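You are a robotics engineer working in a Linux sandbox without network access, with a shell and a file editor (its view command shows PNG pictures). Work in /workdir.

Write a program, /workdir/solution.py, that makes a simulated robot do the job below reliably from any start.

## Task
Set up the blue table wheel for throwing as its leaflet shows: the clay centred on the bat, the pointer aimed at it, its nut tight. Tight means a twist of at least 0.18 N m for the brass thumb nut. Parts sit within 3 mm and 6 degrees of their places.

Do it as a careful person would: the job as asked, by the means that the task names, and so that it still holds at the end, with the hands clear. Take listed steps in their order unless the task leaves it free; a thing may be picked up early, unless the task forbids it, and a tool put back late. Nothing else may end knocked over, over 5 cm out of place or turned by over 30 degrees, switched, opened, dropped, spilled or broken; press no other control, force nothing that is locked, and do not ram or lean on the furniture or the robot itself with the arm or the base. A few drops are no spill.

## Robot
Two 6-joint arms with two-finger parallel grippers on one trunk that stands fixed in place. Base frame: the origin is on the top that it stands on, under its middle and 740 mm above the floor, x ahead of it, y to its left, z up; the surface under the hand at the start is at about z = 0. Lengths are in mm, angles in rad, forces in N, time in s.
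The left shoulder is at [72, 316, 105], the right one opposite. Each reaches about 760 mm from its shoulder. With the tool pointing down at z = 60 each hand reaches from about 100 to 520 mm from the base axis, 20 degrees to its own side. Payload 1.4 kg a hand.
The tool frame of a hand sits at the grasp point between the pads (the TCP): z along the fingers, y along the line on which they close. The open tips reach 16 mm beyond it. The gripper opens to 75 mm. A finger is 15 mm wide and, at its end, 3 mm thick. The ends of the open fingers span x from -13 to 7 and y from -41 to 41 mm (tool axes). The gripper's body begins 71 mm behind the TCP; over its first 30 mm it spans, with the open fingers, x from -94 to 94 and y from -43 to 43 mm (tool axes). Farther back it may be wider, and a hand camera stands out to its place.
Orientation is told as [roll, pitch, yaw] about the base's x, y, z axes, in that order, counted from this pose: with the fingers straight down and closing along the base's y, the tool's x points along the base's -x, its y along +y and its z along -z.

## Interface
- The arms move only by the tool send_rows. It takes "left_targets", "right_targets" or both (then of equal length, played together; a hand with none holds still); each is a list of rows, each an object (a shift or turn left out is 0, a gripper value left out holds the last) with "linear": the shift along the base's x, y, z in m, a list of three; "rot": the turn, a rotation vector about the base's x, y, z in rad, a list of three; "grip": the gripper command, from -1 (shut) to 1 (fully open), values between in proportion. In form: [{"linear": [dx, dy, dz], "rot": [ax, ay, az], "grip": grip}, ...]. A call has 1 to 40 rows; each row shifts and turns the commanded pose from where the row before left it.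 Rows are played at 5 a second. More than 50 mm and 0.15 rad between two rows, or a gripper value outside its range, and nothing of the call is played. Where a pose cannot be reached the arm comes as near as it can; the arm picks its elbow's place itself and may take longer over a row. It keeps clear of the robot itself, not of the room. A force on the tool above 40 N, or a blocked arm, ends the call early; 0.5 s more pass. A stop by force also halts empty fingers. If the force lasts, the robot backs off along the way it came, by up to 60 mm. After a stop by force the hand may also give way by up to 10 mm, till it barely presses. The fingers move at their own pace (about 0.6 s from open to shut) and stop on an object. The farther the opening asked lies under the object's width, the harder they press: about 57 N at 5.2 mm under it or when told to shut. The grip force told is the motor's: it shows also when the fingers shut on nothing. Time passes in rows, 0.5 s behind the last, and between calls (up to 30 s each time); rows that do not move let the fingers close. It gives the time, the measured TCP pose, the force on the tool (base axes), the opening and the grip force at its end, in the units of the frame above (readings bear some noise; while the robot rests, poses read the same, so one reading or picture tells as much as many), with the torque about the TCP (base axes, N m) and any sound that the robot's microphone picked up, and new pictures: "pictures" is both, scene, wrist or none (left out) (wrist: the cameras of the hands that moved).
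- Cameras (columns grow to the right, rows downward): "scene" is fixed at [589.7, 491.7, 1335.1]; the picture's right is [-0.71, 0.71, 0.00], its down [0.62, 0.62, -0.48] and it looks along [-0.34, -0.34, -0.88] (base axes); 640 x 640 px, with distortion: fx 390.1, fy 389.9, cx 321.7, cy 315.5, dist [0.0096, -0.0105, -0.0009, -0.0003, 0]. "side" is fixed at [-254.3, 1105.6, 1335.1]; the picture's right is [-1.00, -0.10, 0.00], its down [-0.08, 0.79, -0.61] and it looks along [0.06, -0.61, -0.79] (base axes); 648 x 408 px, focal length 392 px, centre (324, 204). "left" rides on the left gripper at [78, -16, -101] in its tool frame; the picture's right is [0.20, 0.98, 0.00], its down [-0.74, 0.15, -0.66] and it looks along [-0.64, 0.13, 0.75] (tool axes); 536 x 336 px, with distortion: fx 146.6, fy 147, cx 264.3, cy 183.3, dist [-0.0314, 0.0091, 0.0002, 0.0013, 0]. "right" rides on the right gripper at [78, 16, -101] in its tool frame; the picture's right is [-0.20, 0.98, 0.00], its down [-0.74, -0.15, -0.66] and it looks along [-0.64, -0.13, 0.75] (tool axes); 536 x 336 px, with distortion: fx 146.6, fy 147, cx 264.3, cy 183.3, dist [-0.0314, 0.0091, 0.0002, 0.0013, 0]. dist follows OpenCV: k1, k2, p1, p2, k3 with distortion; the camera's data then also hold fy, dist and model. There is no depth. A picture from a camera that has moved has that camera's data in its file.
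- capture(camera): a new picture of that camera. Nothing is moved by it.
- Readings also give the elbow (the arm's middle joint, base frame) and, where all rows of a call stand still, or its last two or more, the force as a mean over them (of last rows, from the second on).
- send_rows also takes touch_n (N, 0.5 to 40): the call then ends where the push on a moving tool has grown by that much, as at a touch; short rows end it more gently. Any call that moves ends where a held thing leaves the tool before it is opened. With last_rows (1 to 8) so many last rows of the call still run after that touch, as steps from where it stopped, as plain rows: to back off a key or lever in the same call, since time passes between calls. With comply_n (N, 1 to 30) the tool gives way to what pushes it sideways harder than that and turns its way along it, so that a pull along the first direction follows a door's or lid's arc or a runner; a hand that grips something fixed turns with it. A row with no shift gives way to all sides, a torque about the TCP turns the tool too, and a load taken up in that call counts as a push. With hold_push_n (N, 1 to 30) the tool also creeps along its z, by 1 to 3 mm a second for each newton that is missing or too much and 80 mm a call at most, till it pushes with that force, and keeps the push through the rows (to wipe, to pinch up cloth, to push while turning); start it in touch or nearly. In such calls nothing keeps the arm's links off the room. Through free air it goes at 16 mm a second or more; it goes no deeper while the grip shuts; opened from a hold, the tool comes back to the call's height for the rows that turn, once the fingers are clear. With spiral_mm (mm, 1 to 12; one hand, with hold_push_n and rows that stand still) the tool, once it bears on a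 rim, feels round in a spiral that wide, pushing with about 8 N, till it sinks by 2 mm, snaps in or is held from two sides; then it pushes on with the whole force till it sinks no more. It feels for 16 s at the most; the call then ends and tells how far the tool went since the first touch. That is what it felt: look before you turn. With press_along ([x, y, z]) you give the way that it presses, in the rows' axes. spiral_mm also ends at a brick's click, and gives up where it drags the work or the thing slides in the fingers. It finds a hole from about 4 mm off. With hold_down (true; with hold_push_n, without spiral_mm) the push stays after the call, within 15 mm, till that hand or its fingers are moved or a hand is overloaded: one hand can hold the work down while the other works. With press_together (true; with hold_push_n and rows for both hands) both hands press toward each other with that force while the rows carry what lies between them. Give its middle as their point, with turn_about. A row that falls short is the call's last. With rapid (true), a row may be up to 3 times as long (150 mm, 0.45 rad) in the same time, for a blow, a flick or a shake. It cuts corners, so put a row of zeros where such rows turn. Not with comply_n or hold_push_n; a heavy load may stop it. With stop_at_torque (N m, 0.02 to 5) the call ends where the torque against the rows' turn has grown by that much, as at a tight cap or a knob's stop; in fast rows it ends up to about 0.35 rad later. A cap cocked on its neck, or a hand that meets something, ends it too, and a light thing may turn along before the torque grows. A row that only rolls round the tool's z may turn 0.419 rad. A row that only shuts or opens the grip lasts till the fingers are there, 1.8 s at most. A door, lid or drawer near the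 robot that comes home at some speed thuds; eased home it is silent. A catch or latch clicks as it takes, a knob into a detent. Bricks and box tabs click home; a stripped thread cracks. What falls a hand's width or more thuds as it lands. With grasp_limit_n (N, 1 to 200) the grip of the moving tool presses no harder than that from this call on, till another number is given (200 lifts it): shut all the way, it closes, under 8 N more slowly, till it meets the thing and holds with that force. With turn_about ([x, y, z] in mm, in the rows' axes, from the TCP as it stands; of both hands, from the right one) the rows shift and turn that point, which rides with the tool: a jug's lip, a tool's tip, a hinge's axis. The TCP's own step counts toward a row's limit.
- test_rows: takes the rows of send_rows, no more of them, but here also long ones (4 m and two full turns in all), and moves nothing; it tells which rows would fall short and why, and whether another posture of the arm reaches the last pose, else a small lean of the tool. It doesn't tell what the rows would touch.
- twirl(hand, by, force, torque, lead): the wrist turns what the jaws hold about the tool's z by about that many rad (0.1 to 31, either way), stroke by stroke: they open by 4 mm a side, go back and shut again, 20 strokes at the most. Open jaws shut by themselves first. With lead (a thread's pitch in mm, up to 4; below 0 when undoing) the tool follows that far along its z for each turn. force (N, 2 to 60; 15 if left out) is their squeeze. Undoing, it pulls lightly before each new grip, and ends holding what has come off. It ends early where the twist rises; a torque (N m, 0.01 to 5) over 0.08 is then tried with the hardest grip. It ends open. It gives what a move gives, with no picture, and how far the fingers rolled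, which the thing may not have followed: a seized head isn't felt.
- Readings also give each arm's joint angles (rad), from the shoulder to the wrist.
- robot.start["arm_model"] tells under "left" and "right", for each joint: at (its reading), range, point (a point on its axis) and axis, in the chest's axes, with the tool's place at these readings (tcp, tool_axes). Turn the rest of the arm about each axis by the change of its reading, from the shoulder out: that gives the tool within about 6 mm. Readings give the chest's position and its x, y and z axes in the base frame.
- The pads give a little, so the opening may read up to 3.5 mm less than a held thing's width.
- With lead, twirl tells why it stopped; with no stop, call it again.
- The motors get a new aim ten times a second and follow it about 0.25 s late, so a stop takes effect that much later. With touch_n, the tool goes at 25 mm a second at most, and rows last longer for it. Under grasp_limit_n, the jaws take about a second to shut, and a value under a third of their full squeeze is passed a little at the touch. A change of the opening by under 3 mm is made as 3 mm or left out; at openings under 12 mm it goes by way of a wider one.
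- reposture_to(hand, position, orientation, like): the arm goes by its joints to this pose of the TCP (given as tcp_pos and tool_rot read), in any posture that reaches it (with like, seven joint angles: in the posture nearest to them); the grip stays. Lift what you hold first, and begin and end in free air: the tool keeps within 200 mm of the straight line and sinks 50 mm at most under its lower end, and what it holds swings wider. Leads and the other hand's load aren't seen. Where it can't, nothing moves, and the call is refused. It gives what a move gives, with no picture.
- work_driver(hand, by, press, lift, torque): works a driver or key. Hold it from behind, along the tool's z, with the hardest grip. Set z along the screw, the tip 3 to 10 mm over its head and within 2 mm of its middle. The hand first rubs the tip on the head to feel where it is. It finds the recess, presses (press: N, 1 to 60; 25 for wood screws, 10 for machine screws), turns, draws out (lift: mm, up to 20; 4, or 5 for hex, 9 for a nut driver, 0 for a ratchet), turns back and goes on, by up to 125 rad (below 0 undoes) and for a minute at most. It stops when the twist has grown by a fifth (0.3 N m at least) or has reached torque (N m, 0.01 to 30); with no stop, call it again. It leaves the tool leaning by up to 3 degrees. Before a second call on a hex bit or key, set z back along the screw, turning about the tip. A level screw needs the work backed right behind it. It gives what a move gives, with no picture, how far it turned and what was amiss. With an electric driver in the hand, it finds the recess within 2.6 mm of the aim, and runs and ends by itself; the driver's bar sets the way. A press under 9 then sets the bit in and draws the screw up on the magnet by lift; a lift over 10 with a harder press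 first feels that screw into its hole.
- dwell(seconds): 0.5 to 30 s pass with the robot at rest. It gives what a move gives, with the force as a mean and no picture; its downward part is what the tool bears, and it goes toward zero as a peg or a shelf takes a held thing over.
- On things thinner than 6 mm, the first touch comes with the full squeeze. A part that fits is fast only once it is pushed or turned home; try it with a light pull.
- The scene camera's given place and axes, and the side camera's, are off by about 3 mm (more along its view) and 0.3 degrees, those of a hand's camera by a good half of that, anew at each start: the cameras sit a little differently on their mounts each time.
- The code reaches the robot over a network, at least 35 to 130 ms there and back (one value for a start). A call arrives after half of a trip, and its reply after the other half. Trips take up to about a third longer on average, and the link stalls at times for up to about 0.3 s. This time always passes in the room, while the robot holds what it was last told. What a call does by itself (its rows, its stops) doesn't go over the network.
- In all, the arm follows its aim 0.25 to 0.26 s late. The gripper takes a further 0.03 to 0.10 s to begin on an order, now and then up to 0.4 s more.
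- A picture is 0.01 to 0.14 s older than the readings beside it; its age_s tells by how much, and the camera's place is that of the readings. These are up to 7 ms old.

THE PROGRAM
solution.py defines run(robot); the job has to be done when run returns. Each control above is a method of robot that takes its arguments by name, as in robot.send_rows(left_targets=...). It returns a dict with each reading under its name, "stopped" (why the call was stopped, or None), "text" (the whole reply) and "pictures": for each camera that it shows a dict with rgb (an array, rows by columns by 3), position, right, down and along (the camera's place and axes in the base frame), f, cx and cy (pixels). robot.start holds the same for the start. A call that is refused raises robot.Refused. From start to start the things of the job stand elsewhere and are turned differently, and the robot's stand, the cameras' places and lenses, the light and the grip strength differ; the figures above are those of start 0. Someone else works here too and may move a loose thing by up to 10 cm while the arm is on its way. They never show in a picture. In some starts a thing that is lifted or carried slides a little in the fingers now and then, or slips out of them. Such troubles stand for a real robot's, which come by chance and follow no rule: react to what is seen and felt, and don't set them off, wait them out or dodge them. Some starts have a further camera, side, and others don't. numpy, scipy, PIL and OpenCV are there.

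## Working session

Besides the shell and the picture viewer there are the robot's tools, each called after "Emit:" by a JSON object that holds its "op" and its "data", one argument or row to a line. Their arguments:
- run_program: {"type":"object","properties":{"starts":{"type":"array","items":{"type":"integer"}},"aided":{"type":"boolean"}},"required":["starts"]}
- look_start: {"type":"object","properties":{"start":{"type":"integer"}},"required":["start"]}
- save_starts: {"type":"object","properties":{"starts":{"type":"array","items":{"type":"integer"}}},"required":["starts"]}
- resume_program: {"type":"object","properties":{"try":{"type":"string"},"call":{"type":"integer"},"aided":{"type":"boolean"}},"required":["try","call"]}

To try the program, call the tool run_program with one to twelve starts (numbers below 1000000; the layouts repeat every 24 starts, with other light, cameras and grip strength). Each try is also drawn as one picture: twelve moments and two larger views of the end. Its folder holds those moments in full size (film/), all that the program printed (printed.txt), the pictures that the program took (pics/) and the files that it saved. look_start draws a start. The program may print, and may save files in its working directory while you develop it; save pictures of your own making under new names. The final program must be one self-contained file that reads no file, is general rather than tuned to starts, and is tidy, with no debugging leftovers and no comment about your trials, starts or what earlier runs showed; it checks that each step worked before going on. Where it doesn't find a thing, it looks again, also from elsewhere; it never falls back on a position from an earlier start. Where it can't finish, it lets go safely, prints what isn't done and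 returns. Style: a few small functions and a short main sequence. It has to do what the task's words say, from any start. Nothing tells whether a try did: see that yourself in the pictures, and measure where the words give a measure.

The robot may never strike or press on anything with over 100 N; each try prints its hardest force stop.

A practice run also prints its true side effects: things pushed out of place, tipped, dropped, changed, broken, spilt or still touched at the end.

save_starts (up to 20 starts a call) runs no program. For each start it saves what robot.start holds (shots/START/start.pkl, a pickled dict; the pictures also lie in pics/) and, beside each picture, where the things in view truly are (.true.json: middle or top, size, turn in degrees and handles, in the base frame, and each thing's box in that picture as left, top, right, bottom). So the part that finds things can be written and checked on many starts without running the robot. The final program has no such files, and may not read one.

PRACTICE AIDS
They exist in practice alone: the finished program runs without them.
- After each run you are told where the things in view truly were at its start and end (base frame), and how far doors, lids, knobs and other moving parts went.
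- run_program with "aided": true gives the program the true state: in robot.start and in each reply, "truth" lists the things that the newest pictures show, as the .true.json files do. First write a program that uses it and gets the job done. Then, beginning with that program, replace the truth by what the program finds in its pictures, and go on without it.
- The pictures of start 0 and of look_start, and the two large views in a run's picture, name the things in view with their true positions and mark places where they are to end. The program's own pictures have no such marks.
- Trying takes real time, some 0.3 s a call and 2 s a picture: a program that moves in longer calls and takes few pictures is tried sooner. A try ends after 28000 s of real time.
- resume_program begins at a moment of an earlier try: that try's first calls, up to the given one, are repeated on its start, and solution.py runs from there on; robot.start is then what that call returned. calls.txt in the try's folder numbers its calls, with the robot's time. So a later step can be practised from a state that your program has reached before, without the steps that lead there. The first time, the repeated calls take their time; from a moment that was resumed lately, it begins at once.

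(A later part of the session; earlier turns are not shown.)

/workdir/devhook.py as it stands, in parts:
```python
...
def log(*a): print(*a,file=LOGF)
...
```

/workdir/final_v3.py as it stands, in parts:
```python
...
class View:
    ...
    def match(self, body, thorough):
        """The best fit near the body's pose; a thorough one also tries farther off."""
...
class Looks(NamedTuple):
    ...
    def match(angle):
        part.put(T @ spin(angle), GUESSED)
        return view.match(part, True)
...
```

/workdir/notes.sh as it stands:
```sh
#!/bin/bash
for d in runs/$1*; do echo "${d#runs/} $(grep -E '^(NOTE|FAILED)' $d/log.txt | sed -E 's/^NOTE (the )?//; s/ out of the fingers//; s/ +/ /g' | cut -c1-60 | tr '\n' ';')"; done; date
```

```bash
cd /workdir && cp final_v3.py solution.py; ./notes.sh 072; awk '/^STEP second pan/{p=1} /^STEP head/{exit} p' runs/072_start4808/log.txt | grep -v "^      try" | sed -E 's/ +/ /g; s/ M \[[^]]*\]//' | cut -c1-190 | head -48; echo; awk '/^STEP bat/{p=1} /^STEP clay/{exit} p' runs/072_start4802/log.txt | sed -E 's/ +/ /g; s/ M \[[^]]*\]//' | cut -c1-190 | tail -18
```

```text
072_start4802 ball is not where it was;
072_start4808 pointer slipped;
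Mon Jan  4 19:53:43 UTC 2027
STEP second pan half
PLAN pan left 0.7 False [-62.5 101.6 35.3 -42. 142.3 -3. ]
 route 1.0 147.0
52 t113.8 l n28 at [314.1 538.5 69.6] want [ 48.8 367.1 -63.2] lag [-2.1 -1. 2.3] F [0. 0.4 0.5] w 27.5 0.1 
 look53 l [-1.9 -1.9 -1.9 -0.1 0.4 -0.2] PAN:0.86 poin:0.82
54 t115.4 l n1 {'touch_n': 10} at [315.2 539.4 66.9] want [ 3.4 2.7 -0.6] lag [-0.5 -0. -0.3] F [ 0.7 0.3 -0.3] w 27.5 0.0 
 look55 l [-0.2 0. -0.1 0. 0. -0. ] PAN:0.83 poin:0.85
56 t117.6 l n3 {'touch_n': 10} at [315.6 539.7 53.9] want [ 0.4 -0. -13.9] lag [-0.1 0.1 1. ] F [-0.5 0.5 -0.4] w 27.5 0.0 
 look57 l [-0.2 -0.3 -0.1 -0. 0. -0. ] PAN:0.84 poin:0.84
58 t120.0 l n4 {'touch_n': 10} at [316.1 540.2 35.3] want [ -0.1 -0.1 -18.4] lag [ 0.3 0.6 -0. ] F [ 1.2 -0.1 1. ] w 27.5 0.0 
59 t120.7 l n1 {'touch_n': 10} at [316. 539.6 34.6] want [-0.4 -0.6 -0.1] lag [ 0.3 -0.1 -0.6] F [-0.2 0.8 0. ] w 27.5 0.1 
 look60 l [-0.1 -0. -0.3 -0. 0. 0. ] PAN:0.87 poin:0.74
61 t122.8 l n1 {'grasp_limit_n': 200} at [316.2 539.2 33.7] want [0. 0. 0.] lag [ 0.3 -0.5 -0.6] F [0.8 1.3 0.5] w 3.5 59.2 
62 t124.1 l n4 at [315.4 540. 53.1] want [ 0.8 -0.1 22.5] lag [-1.1 0.7 -2.8] F [ 0. 0.1 -2.6] w 3.5 59.0 
63 t124.9 l n1 at [315. 539.8 66.9] want [ 0.2 -0.1 15. ] lag [-0.5 -0.3 -1.3] F [-0.4 -0.6 -2.8] w 3.5 59.7 
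 look64 l [-0.8 -0.7 -0.3 -0.1 0.1 -0. ] PAN*:0.85([-4.8 0.8 2.4]2.3) poin:0.83
 route 1.0 180.0
65 t133.6 l n33 at [481.8 196.5 134.1] want [ 158.6 -343.8 66.5] lag [1.4 3.9 1. ] F [ 2.9 -0.5 -0.4] w 3.5 59.4 
 look66 l [ 0.1 -0.3 -0.1 -0.1 0. -0. ] PAN*:0.84 WHEE:0.81 pan:0.87 poin:0.76
67 t135.6 l n2 {'touch_n': 15} at [478.7 192.3 125.4] want [-2.5 -4.3 -7.9] lag [-0.6 0.4 -0.6] F [ 1.3 0.5 -0.5] w 3.5 58.7 
 look68 l [-0. -0.1 0.1 -0.1 0. -0. ] PAN*:0.82 WHEE:0.82 pan:0.89 poin:0.72
69 t137.7 l n2 {'touch_n': 15} at [478.7 191.4 120.6] want [ 0.6 -0.5 -5.5] lag [-0.6 -0.3 0.6] F [ 3.5 0.3 -1.8] w 3.5 59.1 
70 t138.5 l n1 {'touch_n': 15} at [479.9 191.5 121.6] want [ 0.4 0.2 -0.4] lag [ 0.8 -0.1 1.4] F [-1.5 0.1 -2.2] w 3.5 59.0 
71 t139.2 l n1 {'touch_n': 15} at [480. 191.5 121.5] want [-0.4 0.1 -1. ] lag [ 0.5 -0.1 0.9] F [-1.1 0.4 -0.8] w 3.5 58.8 
72 t140.0 l n1 {'touch_n': 15} at [480. 191. 121.5] want [-0.4 0.1 -0.9] lag [ 0.4 -0.6 0.9] F [ 0.8 0.5 -0.5] w 3.5 59.5 
73 t140.8 l n1 {'touch_n': 15} at [480.7 191.2 120.7] want [-0.3 0.4 -0.7] lag [ 1. -0.2 0. ] F [-3.3 0.1 -2.4] w 3.5 58.7 
 look74 l [ 0.2 -0.5 0.3 -0. -0.1 -0.1] PAN*:0.82 WHEE:0.80 pan:0.88 poin:0.67
75 t144.9 l n13 {'touch_n': np.int64(5)} at [479.1 192.5 99.6] want [ -1.6 0.8 -25.1] lag [-0.1 0.8 3.8] F [ 2.9 -0.1 3.2] w 3.5 58.9 stopped in row 12 (left hand): the force on the tool cha
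 look76 l [-0.1 -0.7 0.1 0. -0. -0.1] PAN*:0.82 WHEE:0.73 pan:0.87 poin:0.72
 left [-0.84 -0.69 0.39]
 SEAT [-0.84 -0.69 0.39 -0.09 0.24 0. ]
77 t147.0 l n1 at [479.3 190.1 101.2] want [0. 0. 0.] lag [ 0.6 -0.7 1. ] F [-1.6 0.4 -0.9] w 27.5 0.0 
78 t148.3 l n4 at [477.4 189.8 133.1] want [ 0.1 0.1 31.9] lag [-1.8 -0.3 -0. ] F [-3.8 0.5 -1.3] w 27.5 0.0 
 look79 l [ 0.1 0.5 -0.1 0.1 -0. 0. ] PAN:0.88([-1.1 -0.6 0.1]0.2) WHEE:0.81 pan:0.87 bat:0.89 poin:0.75
 FREE [-1.08 -0.6 0.06 0.13 0.09 0.01]

177 t319.2 r n1 at [ 424.9 -108.4 74.4] want [ 0.1 -0.1 15. ] lag [-0.5 -0.6 -0.3] F [-0.2 -0.3 -2.6] w 16.7 52.9 
 look178 r [ 0.2 0. 0.4 0.1 -0. 0.1] BAT*:0.72([-2.8 0.1 1.3]2.5) whee:0.77 head:0.74 pan:0.71 pan:0.90 rest:0.38
 route 1.0 206.0
179 t325.0 r n19 at [308.2 121. 159. ] want [-119.8 233.1 89.2] lag [ 0.1 -1.6 -0.6] F [ 2.4 2.9 -0.4] w 16.7 53.2 
 look180 r [ 0.9 -0.5 -0.2 -0. 0. 0.1] BAT*:0.77 HEAD:0.75 whee:0.63 pan:0.73 pan:0.92 pin:0.53
181 t327.1 r n2 {'touch_n': 15} at [308.3 122.1 154.4] want [-0.8 2. -4.9] lag [-0.3 -0.2 0.8] F [3. 2.1 0.5] w 16.7 52.9 
 look182 r [ 0.4 -0.2 -0.1 -0. 0.1 -0.1] BAT*:0.78 HEAD:0.80 whee:0.59 pan:0.75 pan:0.91 pin:0.37
183 t329.2 r n2 {'touch_n': 15} at [308.3 121.6 147.2] want [-0.2 0.4 -6.3] lag [-0.2 -0.6 -0.5] F [ 1.7 3.5 -0.4] w 16.7 53.2 
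 look184 r [-0.1 0.3 0.1 0.1 0. 0.1] BAT*:0.77 HEAD:0.80 whee:0.62 pan:0.71 pan:0.91
185 t332.9 r n9 {'touch_n': np.int64(5)} at [309.1 122.2 132.8] want [ 0. 0.7 -17.3] lag [ 0.6 -0.2 2.9] F [-1.7 -0.6 -1. ] w 16.7 53.2 stopped in row 9 (right hand): the force on the tool c
 look186 r [-0.8 0.4 0.9 0.1 -0. 0.1] BAT*:0.79 HEAD:0.69 whee:0.48 pan:0.69 pan:0.92 pin:0.96 pin:0.81
 left [-0.09 0.55 0.14]
 TRUE -0.1363252194710123
 SEAT [-0.09 0.55 0.14 -0.2 -0.32 0.35]
187 t335.0 r n1 at [308.9 123.5 135.7] want [0. 0. 0.] lag [0.4 0.8 1.4] F [-0.3 -2.7 -1. ] w 31.9 0.1 
188 t336.3 r n4 at [309. 123.8 167.4] want [ 0.4 -0.4 31.9] lag [ 0. 0.2 -0. ] F [-2.2 -2.4 -2.8] w 31.9 0.0 
 look189 r [ 0. -0.2 0.4 0. -0. 0. ] BAT:0.75 HEAD:0.59 whee:0.64 pan:0.70 pan:0.93 pin:0.97 pin:0.65
 FREE [-0.17 0.6 0.01 -0.03 -0.49 0.38]
```

```bash
cd /workdir && cat > solution.py <<'E'
def run(robot):
    print(robot.start.get('stopped'))
    print(*[l for l in robot.start['text'].split('\n') if not l.startswith(('right_','chest'))],sep='\n')
E
```

```text
(no output)
```

Emit:
{"op": "resume_program", "data": {
  "try": "071_start4808",
  "call": 86
}}

```text
start 4808: the program ran to its end; ended at 198 s after 0 calls; force stops 0; side effects: none; picture: runs/073_start4808/film.png
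truly, at the start (base frame, mm): splash pan half middle [392.0, 347.0, 20.0], turned 1.0 degrees; splash pan half middle [380.0, 499.0, 20.0], turned 0.0 degrees; aluminium head middle [293.0, -98.0, 10.0], turned -80.0 degrees; small red bat middle [495.0, -104.0, 33.0], turned -90.0 degrees; stiff clay ball middle [205.0, -241.0, 22.0], turned -107.0 degrees; bat pin middle [370.0, -266.0, 29.0], turned -98.0 degrees; bat pin middle [414.0, -272.0, 29.0], turned -98.0 degrees; gauge post middle [464.0, -279.0, 72.0], turned -98.0 degrees; gauge pointer middle [555.0, 346.0, 8.0], turned -95.0 degrees; brass thumb nut middle [537.0, -260.0, 7.0], turned -62.0 degrees; pin rack middle [419.0, -272.0, 15.0], turned -98.0 degrees; blue bar die middle [416.0, -370.0, 5.0], turned -90.0 degrees; red strap die middle [338.0, -370.0, 5.0], turned -90.0 degrees; white piston middle [495.0, -370.0, 19.0], turned -90.0 degrees; banded barrel middle [360.0, -460.0, 37.0], turned -90.0 degrees; table wheel middle [380.0, 130.0, 56.0], turned -90.0 degrees
truly, at the end (base frame, mm): splash pan half middle [319.0, 129.0, 86.0], turned 90.0 degrees; splash pan half middle [416.0, 477.0, 20.0], turned -8.0 degrees; aluminium head middle [293.0, -98.0, 10.0], turned -80.0 degrees; small red bat middle [495.0, -104.0, 33.0], turned -90.0 degrees; stiff clay ball middle [205.0, -241.0, 22.0], turned -107.0 degrees; bat pin middle [370.0, -266.0, 29.0], turned -98.0 degrees; bat pin middle [414.0, -272.0, 29.0], turned -98.0 degrees; gauge post middle [464.0, -279.0, 72.0], turned -98.0 degrees; gauge pointer middle [555.0, 346.0, 8.0], turned -95.0 degrees; brass thumb nut middle [537.0, -260.0, 7.0], turned -62.0 degrees; banded barrel middle [360.0, -460.0, 37.0], turned -90.0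 degrees; red strap die middle [338.0, -370.0, 5.0], turned -90.0 degrees; die ring middle [265.0, -460.0, 7.0], turned -90.0 degrees; yellow coil die middle [260.0, -370.0, 5.0], turned -90.0 degrees; blue bar die middle [416.0, -370.0, 5.0], turned -90.0 degrees; clay slug middle [475.0, -455.0, 24.0], turned -90.0 degrees
stopped in row 16 (left hand): the held thing left the tool; the commanded pose is now the measured one
time: 197.9
left_tcp_pos: [430.6, 447.9, 161.8]
left_tool_rot: [-0.224, -0.448, 0.124]
left_contact_force: [1.2, 0.9, 0.6]
left_wrist_torque: [-0.01, -0.01, -0.01]
left_grip_width: 0.0
left_finger_force: 40.1
left_joint angles: [-0.494, 0.337, 0.0, 1.306, 1.155, 1.203, -0.356]
left_elbow: [154.0, 351.1, 353.9]
left joints allow a turn about the tool's z of: [1.745, -2.443]
head pan, tilt: [0.223, 1.07]
stopped in row 16 (left hand): the held thing left the tool; the commanded pose is now the measured one
```

```bash
cd /workdir && grep -rh "stops so far" runs/0[0-4]*/log.txt runs/0[0-4]*/printed.txt 2>/dev/null | head -2 | grep -o "stops so far.*" | cut -c1-200; awk '$1>=128 && $1<=560{d=$2-p; if(d>2.6) printf "\n%s:[%.1f] ", $1,d; else printf "%.1f ", d} {p=$2}' runs/071_start4808/calls.txt | tr '\n' ' '
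```

```text
stops so far: 1', 'stopped in row 39 (left hand): the arm was blocked (arm near the other arm); the commanded pose is now the measured one']
stops so far: 1, the hardest at 55 N', 'stopped in row 2 (left hand): the force on the tool passed its limit at 55 N (the readings are from after the stop); the commanded pose is now the measured one'
 128:[6.1] 0.7 1.0 0.7 1.3 0.8 0.7 1.6 0.7 0.8 0.8 0.7 0.8 1.6 1.6 0.7 0.8  145:[4.9] 0.8 1.2 0.7 0.8 0.8 1.3 0.8 0.7  154:[3.7] 0.8 1.2 1.3 0.8  159:[9.2] 0.7  161:[4.8] 0.8 1.0 0.8 1.4 0.8 0.8 1.5 0.8 0.7 0.8 0.7 0.8 1.2 1.2 0.7 0.8  178:[7.7] 0.7 1.5 0.7 1.3 0.8 0.7  185:[2.9] 0.7 1.3 1.3 0.8  190:[7.6] 0.8 0.8 0.8 1.4 0.8 1.5 0.7 0.8 0.7 0.8 0.8 1.1 1.2 0.8 0.7  206:[5.6] 0.8 1.4 0.7 1.4 0.7 0.8 0.7 0.8  215:[3.7] 0.7 1.3 1.4 0.8  220:[6.9] 0.8 1.0 0.8 1.4 0.7 1.6 0.8 0.7 0.8 0.7 0.8 1.1 1.2 0.7 0.8  236:[5.1] 0.7 1.4 0.7 1.4 0.7 0.8 0.7 0.8  245:[3.2] 0.8 1.3 1.5 0.8  250:[10.0]  251:[2.6] 0.7 1.0 0.8 1.6 0.8 1.9 0.7 0.8 0.8 0.7 0.8  263:[3.4] 1.0 0.8 0.7  267:[2.9] 0.7 1.1 0.8 1.0 0.8 0.7 0.8 0.7 1.7 0.8 0.8 1.0 1.8 0.7  282:[6.6]  283:[8.8] 2.0 0.7 1.2 0.8 0.7 1.8 0.8 0.7 2.1 0.7 0.8 0.7 0.8 0.8  298:[2.7] 1.0 0.8 0.7  302:[5.3]  303:[7.7] 0.7 1.2 1.2 1.2 0.8 1.2 1.3 0.8 0.8 1.2 1.3 0.8 1.1 1.1 1.2 1.3 0.7 0.8 1.2 1.3 0.8 0.7 0.8 0.8 1.2 1.9 0.8 1.2 1.6 1.6 0.8 1.3  336:[7.9]  337:[2.9] 0.8  339:[5.1]  340:[8.4] 0.7  342:[6.6] 0.8 0.8 0.8 1.6 0.8 0.7 2.1 0.7 0.8 1.1 2.0 0.7 0.8  356:[4.9]  357:[7.3] 0.7 1.1 1.0 2.3 0.8 0.7 0.8 1.0 1.1 0.8 0.7 0.8 0.8 1.0  372:[2.7] 0.7 1.1 1.4 0.8 1.1 1.0 1.1 1.3 0.8 1.0 1.3 0.8 0.7 0.8 0.7 0.8 1.1  390:[4.7] 0.7 1.1 2.1 1.7 0.8 1.0  397:[10.2]  398:[10.8]  399:[3.4] 0.7 0.9 0.8 0.8 1.3 0.7 0.8 1.4 0.7 0.8 0.8 1.1 1.7 0.8 0.8  415:[4.3] 0.7 1.1 0.8 1.1 0.8 0.7 0.8 0.7 0.8 1.1 0.8 0.9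 0.9 1.4 0.7  431:[9.8]  432:[6.2] 0.8 0.9 0.8 1.4 0.7 1.6 0.7 0.8 0.7 1.2 1.8 0.7 0.8  446:[8.0]  447:[8.2] 0.8 0.9 1.0 1.2 0.8 0.7 1.1 1.2 0.7 1.1  458:[3.3] 0.7 1.0 1.1 1.7 0.7 1.0 2.3 0.7 1.1 1.0 1.0 1.0 0.8 1.1 1.2 0.8 0.8 0.7 0.8 0.7 1.1  480:[4.2] 0.8 1.0 1.2 1.3 0.8 1.0  487:[6.9]  488:[4.7] 0.8 1.0 0.7 0.8 1.3 0.8 0.8 1.4 0.8 0.7 0.8 0.8 0.7 1.0 1.0 0.8 0.7  506:[6.0]  507:[8.8] 0.8 0.8 0.8 1.0 1.4 0.7 0.8 0.7 1.1 1.2 0.8 0.7 0.9 0.7 0.8 1.0 2.4 0.7 1.1 1.2 1.3 0.8 1.0  531:[7.9]  532:[8.5] 0.7 1.0 0.7 0.8 0.8 0.7 0.8 1.0 1.0  542:[4.0] 1.0  544:[4.0] 0.7 1.1 0.8 0.8 0.7 0.8 0.9  552:[4.1] 1.0  554:[3.9] 0.8 1.0 1.0  558:[3.9] 0.8  560:[4.0] 
```

```bash
cd /workdir && cat > solution.py <<'E'
def run(robot):
    print(*[l for l in robot.start['text'].split('\n') if 'stop' in l or 'tcp' in l or 'contact' in l],sep='\n')
E
```

```text
(no output)
```

Emit:
{"op": "resume_program", "data": {
  "try": "071_start4808",
  "call": 396
}}

```text
start 4808: the program ran to its end; ended at 671 s after 0 calls; force stops 0; side effects: none; picture: runs/074_start4808/film.png
truly, at the start (base frame, mm): splash pan half middle [392.0, 347.0, 20.0], turned 1.0 degrees; splash pan half middle [380.0, 499.0, 20.0], turned 0.0 degrees; aluminium head middle [293.0, -98.0, 10.0], turned -80.0 degrees; small red bat middle [495.0, -104.0, 33.0], turned -90.0 degrees; stiff clay ball middle [205.0, -241.0, 22.0], turned -107.0 degrees; bat pin middle [370.0, -266.0, 29.0], turned -98.0 degrees; bat pin middle [414.0, -272.0, 29.0], turned -98.0 degrees; gauge post middle [464.0, -279.0, 72.0], turned -98.0 degrees; gauge pointer middle [555.0, 346.0, 8.0], turned -95.0 degrees; brass thumb nut middle [537.0, -260.0, 7.0], turned -62.0 degrees; pin rack middle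 [419.0, -272.0, 15.0], turned -98.0 degrees; blue bar die middle [416.0, -370.0, 5.0], turned -90.0 degrees; red strap die middle [338.0, -370.0, 5.0], turned -90.0 degrees; white piston middle [495.0, -370.0, 19.0], turned -90.0 degrees; banded barrel middle [360.0, -460.0, 37.0], turned -90.0 degrees; table wheel middle [380.0, 130.0, 56.0], turned -90.0 degrees
truly, at the end (base frame, mm): splash pan half middle [318.0, 130.0, 86.0], turned 90.0 degrees; splash pan half middle [441.0, 131.0, 86.0], turned -90.0 degrees; aluminium head middle [404.0, 162.0, 102.0], turned -67.0 degrees; small red bat middle [495.0, -104.0, 33.0], turned -90.0 degrees; stiff clay ball middle [205.0, -241.0, 22.0], turned -107.0 degrees; bat pin middle [483.0, 143.0, 76.0], turned -179.0 degrees; bat pin middle [414.0, -271.0, 29.0], turned -98.0 degrees; gauge post middle [365.0, 95.0, 76.0], turned -89.0 degrees; gauge pointer middle [555.0, 346.0, 8.0], turned -95.0 degrees; brass thumb nut middle [537.0, -260.0, 7.0], turned -62.0 degrees; table wheel middle [380.0, 130.0, 56.0], turned -90.0 degrees; bat rest middle [495.0, -104.0, 14.0], turned -90.0 degrees; pin rack middle [419.0, -272.0, 15.0], turned -98.0 degrees; white piston middle [495.0, -370.0, 19.0], turned -90.0 degrees; leaflet middle [687.0, 130.0, 133.0], turned -90.0 degrees; blue bar die middle [416.0, -370.0, 5.0], turned -90.0 degrees
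left_tcp_pos: [413.8, 146.9, 260.0]
left_contact_force: [0.9, 0.0, 0.8]
right_tcp_pos: [616.7, -203.2, 247.7]
right_contact_force: [-0.4, -0.6, -0.8]
```

```bash
cd /workdir && cp final_v3.py solution.py && python - <<'E'
import glob,re,numpy as np,collections
best=collections.defaultdict(list)
for f in sorted(glob.glob('runs/06[024568]_*/log.txt')+glob.glob('runs/07[02]_*/log.txt')):
    step='';m={}
    for l in open(f):
        if l.startswith('STEP'): step=l[5:].strip()
        g=re.match(r'(\d+) t.* F \[([^\]]*)\]',l)
        if g:
            F=np.linalg.norm(np.array(g[2].split(),float))
            if F>m.get(step,(0,))[0]: m[step]=(F,f[5:-8],g[1],'spiral' if 'spiral' in l else 'touch' if 'touch_n' in l else 'torque' if 'torque' in l else 'grip' if 'grasp' in l else '')
    for s,v in m.items(): best[s].append(v)
for s,v in best.items():
    v.sort(reverse=True); print(s,len(v),'median %.0f'%np.median([x[0] for x in v]),[f'{x[0]:.0f} {x[1]}:{x[2]} {x[3]}' for x in v[:3]])
E
```

```text
 63 median 3 ['5 060_start232:105 ', '4 064_start282:5 ', '4 065_start303:5 ']
first pan half 62 median 3 ['5 062_start255:48 ', '5 066_start310:29 grip', '5 062_start265:40 touch']
second pan half 62 median 4 ['10 064_start282:76 spiral', '9 070_start1213:104 spiral', '8 070_start1234:61 touch']
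head 62 median 6 ['9 070_start1218:85 grip', '8 064_start287:103 grip', '7 062_start255:201 ']
first pin 62 median 5 ['23 064_start285:257 touch', '10 064_start283:131 spiral', '9 070_start1213:186 spiral']
second pin 62 median 4 ['10 062_start255:266 spiral', '10 064_start283:177 spiral', '9 062_start265:168 spiral']
bat 62 median 4 ['13 066_start301:201 touch', '7 070_start1216:192 spiral', '6 062_start258:174 ']
clay 62 median 4 ['7 066_start299:232 grip', '5 064_start281:268 touch', '5 070_start1216:234 touch']
post 62 median 4 ['6 072_start4802:297 touch', '6 068_start1210:339 touch', '5 070_start1234:307 touch']
pointer 62 median 5 ['7 062_start255:374 touch', '7 072_start4808:388 ', '7 066_start306:326 touch']
nut 62 median 4 ['17 066_start307:467 touch', '13 062_start266:374 touch', '12 072_start4802:436 spiral']
tightening the nut 62 median 5 ['6 066_start308:763 ', '6 070_start1223:718 ', '6 062_start265:520 torque']
checking the clay 62 median 3 ['6 070_start1212:651 ', '5 065_start303:712 ', '5 065_start294:698 ']
aiming the pointer 62 median 4 ['5 062_start263:691 grip', '5 062_start259:632 ', '5 062_start258:653 ']
screwing the nut down 50 median 5 ['7 070_start1212:464 torque', '6 070_start1221:497 torque', '6 064_start288:436 torque']
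setting the pointer straight 50 median 4 ['6 065_start286:667 ', '5 065_start290:615 ', '5 064_start280:587 ']
centring the clay 28 median 3 ['5 066_start309:342 ', '4 072_start4802:251 ', '4 070_start1219:303 ']
```

```bash
cd /workdir && awk '$1>=70 && $1<=300{d=$2-p; if(d>2.6) printf "%s:[%.1f] ", $1,d; else printf "%.1f ", d} {p=$2}' runs/071_start4802/calls.txt; echo; echo; for r in 070_start1234 064_start288 068_start1210; do grep -B5 -A4 TRUE runs/$r/log.txt | sed -E 's/ +/ /g; s/ M \[[^]]*\]//' | cut -c1-170; echo; done
```

```text
1.3 1.4 0.7 73:[6.8] 0.8 0.9 0.8 1.3 0.8 1.5 0.8 0.7 0.8 0.7 0.8 1.6 1.5 0.8 0.8 89:[4.9] 0.8 1.2 0.8 1.2 0.7 0.8 96:[3.5] 0.7 1.6 1.4 0.8 101:[9.2] 0.8 103:[4.4] 0.7 1.1 0.8 1.5 0.7 0.8 1.7 0.8 1.2 1.4 0.7 0.8 116:[7.3] 0.8 1.2 0.8 1.3 0.8 0.7 0.8 0.7 0.8 126:[2.9] 0.8 1.2 1.4 0.7 131:[7.4] 0.8 1.0 0.8 0.8 0.7 1.5 0.8 0.8 1.6 0.7 1.2 1.4 0.7 0.8 146:[5.6] 0.7 1.4 0.8 0.7 1.2 0.8 153:[2.9] 0.8 1.3 1.4 0.8 158:[6.9] 0.8 1.0 0.8 1.4 1.0 0.7 1.5 0.8 0.8 1.6 1.1 0.8 0.7 172:[5.2] 0.7 1.2 0.7 0.8 1.3 0.8 0.7 0.8 2.0 0.7 183:[17.7] 0.8 1.2 1.4 0.8 188:[7.6] 0.7 1.1 0.7 1.8 0.8 0.8 1.9 0.7 197:[2.7] 0.9 0.8 0.7 201:[7.6] 202:[6.9] 0.8 1.1 1.2 1.2 0.7 1.2 1.3 0.7 0.8 0.8 0.7 0.8 1.1 1.7 0.8 1.3 1.1 1.2 1.5 0.7 0.8 1.1 1.2 0.8 0.8 1.1 1.6 0.8 1.2 1.1 1.2 1.5 0.7 1.2 1.3 0.8 1.2 1.5 0.7 1.2 1.3 1.7 0.7 1.2 247:[9.0] 1.0 249:[5.6] 0.7 251:[5.3] 252:[8.4] 0.7 254:[6.3] 0.8 1.0 0.7 1.8 0.8 2.1 0.8 0.7 0.8 1.3 2.0 0.8 0.7 268:[4.6] 269:[7.3] 0.8 1.1 1.1 2.4 0.8 0.7 1.2 1.4 0.7 0.8 0.8 1.2 282:[2.8] 0.7 1.2 1.5 0.7 1.3 1.1 1.2 1.2 0.7 1.2 1.3 0.8 0.7 0.8 0.7 0.8 1.2 300:[4.6] 

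214 t380.4 l n1 {'touch_n': 15} at [308.5 234.7 146.4] want [-0.2 0.2 0.5] lag [-0.7 0.4 -0.6] F [ 1.4 -0.5 0.1] w 16.4 55.3 
 look215 l [-0.6 -0.6 -0.1 -0.1 0.1 -0.2] BAT*:0.74 HEAD:0.83 whee:0.62 pan:0.94 pan:0.77
216 t384.5 l n9 {'touch_n': np.int64(5)} at [308. 232.7 133.3] want [ 1. 0.4 -16.9] lag [-1.3 -1.7 3.6] F [0.1 0.1 1.5] w 16.4 55.0 stopped in row 9 (left hand): the forc
 look217 l [-0.1 0.6 -0.2 -0. 0. 0.1] BAT*:0.75 HEAD:0.53 whee:0.67 pan:0.92 pan:0.75 pin:0.80 pin:0.86
 left [-0.7 -1.18 -0.18]
 TRUE 2.3454284858272176
218 t386.6 l n1 {'touch_n': 10} at [308.1 236.8 133.2] want [ 0. 3.6 -0.1] lag [0.1 0.1 0.1] F [-1.1 -0.7 -0.6] w 16.4 55.0 
 look219 l [-0.3 -0.5 0. -0.1 -0.1 -0.3] BAT*:0.73 HEAD:0.57 whee:0.71 pan:0.94 pan:0.71 pin:0.92 pin:0.92
 SEAT [-0.64 -1.04 0.04 0.12 -0.06 -0.33]
220 t389.0 l n1 at [307.9 236.1 133.4] want [0. 0. 0.] lag [-0.2 -0.1 -0.1] F [-1.2 0.3 -1.1] w 32.3 0.2 

167 t295.6 l n2 {'touch_n': 15} at [310.7 225.8 147.8] want [ 1. 0.2 -5.9] lag [ 0.4 -0.1 0.6] F [-0.3 0.4 -0.4] w 16.5 57.4 
 look168 l [ 0.2 0.3 -0.2 0. -0. 0. ] BAT*:0.82 HEAD:0.89 whee:0.77 pan:0.97 pan:0.87
169 t299.4 l n10 {'touch_n': np.int64(5)} at [310.1 227.8 132.3] want [ -0.7 -0.4 -18.6] lag [-0.3 1.9 3.2] F [-1.1 -0.7 -0.9] w 16.5 57.2 stopped in row 10 (left hand): 
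 look170 l [-0.2 -0.2 -0.2 -0. 0. -0.1] BAT*:0.77 HEAD:0.70 whee:0.81 pan:0.96 pan:0.85 pin:0.84 pin:0.98
 left [-0.06 1.53 -0.62]
 TRUE 2.973153021826102
171 t301.6 l n1 {'touch_n': 10} at [309.7 231.8 132.8] want [0.2 4.2 0. ] lag [-0.5 -0.1 0.6] F [-1.1 -0.7 -1. ] w 16.5 57.1 
 look172 l [-0.2 -0.4 -0. -0. 0. -0.2] BAT*:0.79 HEAD:0.76 whee:0.80 pan:0.96 pan:0.85 pin:0.73 pin:0.98
 SEAT [-0.59 1.71 -0.02 -0.06 0.23 -0.5 ]
173 t304.0 l n1 at [309.3 231.4 132.8] want [0. 0. 0.] lag [-0.4 0.1 -0.2] F [-1.8 -0.5 -0.1] w 32.5 0.0 

183 t365.1 l n1 {'touch_n': 15} at [307.9 230.3 146.7] want [-0.3 0.2 0.1] lag [ 0.3 -0.4 1. ] F [-2.3 0.4 -2.9] w 16.8 55.1 
 look184 l [ 0.1 0.8 -0.1 0.1 0. 0.2] BAT*:0.76 HEAD:0.77 whee:0.70 pan:0.96 pan:0.83
185 t368.8 l n10 {'touch_n': np.int64(5)} at [306.3 231.8 132.9] want [ -0.5 -0.1 -19.1] lag [-1.4 0.9 5.2] F [-0.5 0. 0. ] w 16.8 55.1 stopped in row 9 (left hand): the 
 look186 l [-0.1 -0. 0. -0.1 -0. -0. ] BAT*:0.77 HEAD:0.49 whee:0.80 pan:0.95 pin:0.81 pin:0.96 pan:0.79
 left [-1.15 0.97 1.16]
 TRUE 2.885031317355207
187 t370.9 l n1 {'touch_n': 10} at [306.3 235.3 132.6] want [ 0.2 4.4 -0.1] lag [-0.1 -0.7 -0.3] F [-1.7 0.1 -0.3] w 16.8 54.8 
 look188 l [-0.3 -0.6 0.2 -0.1 -0. -0.2] BAT*:0.77 HEAD:0.64 whee:0.82 pan:0.94 pin:0.72 pin:0.96 pan:0.80
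 SEAT [-1.3 0.34 1.22 0.06 0.55 -0.56]
189 t373.1 l n1 at [304.8 235. 133.8] want [0. 0. 0.] lag [-1.5 0.2 0.1] F [-1.8 -0.2 0.4] w 31.8 0.1 
```

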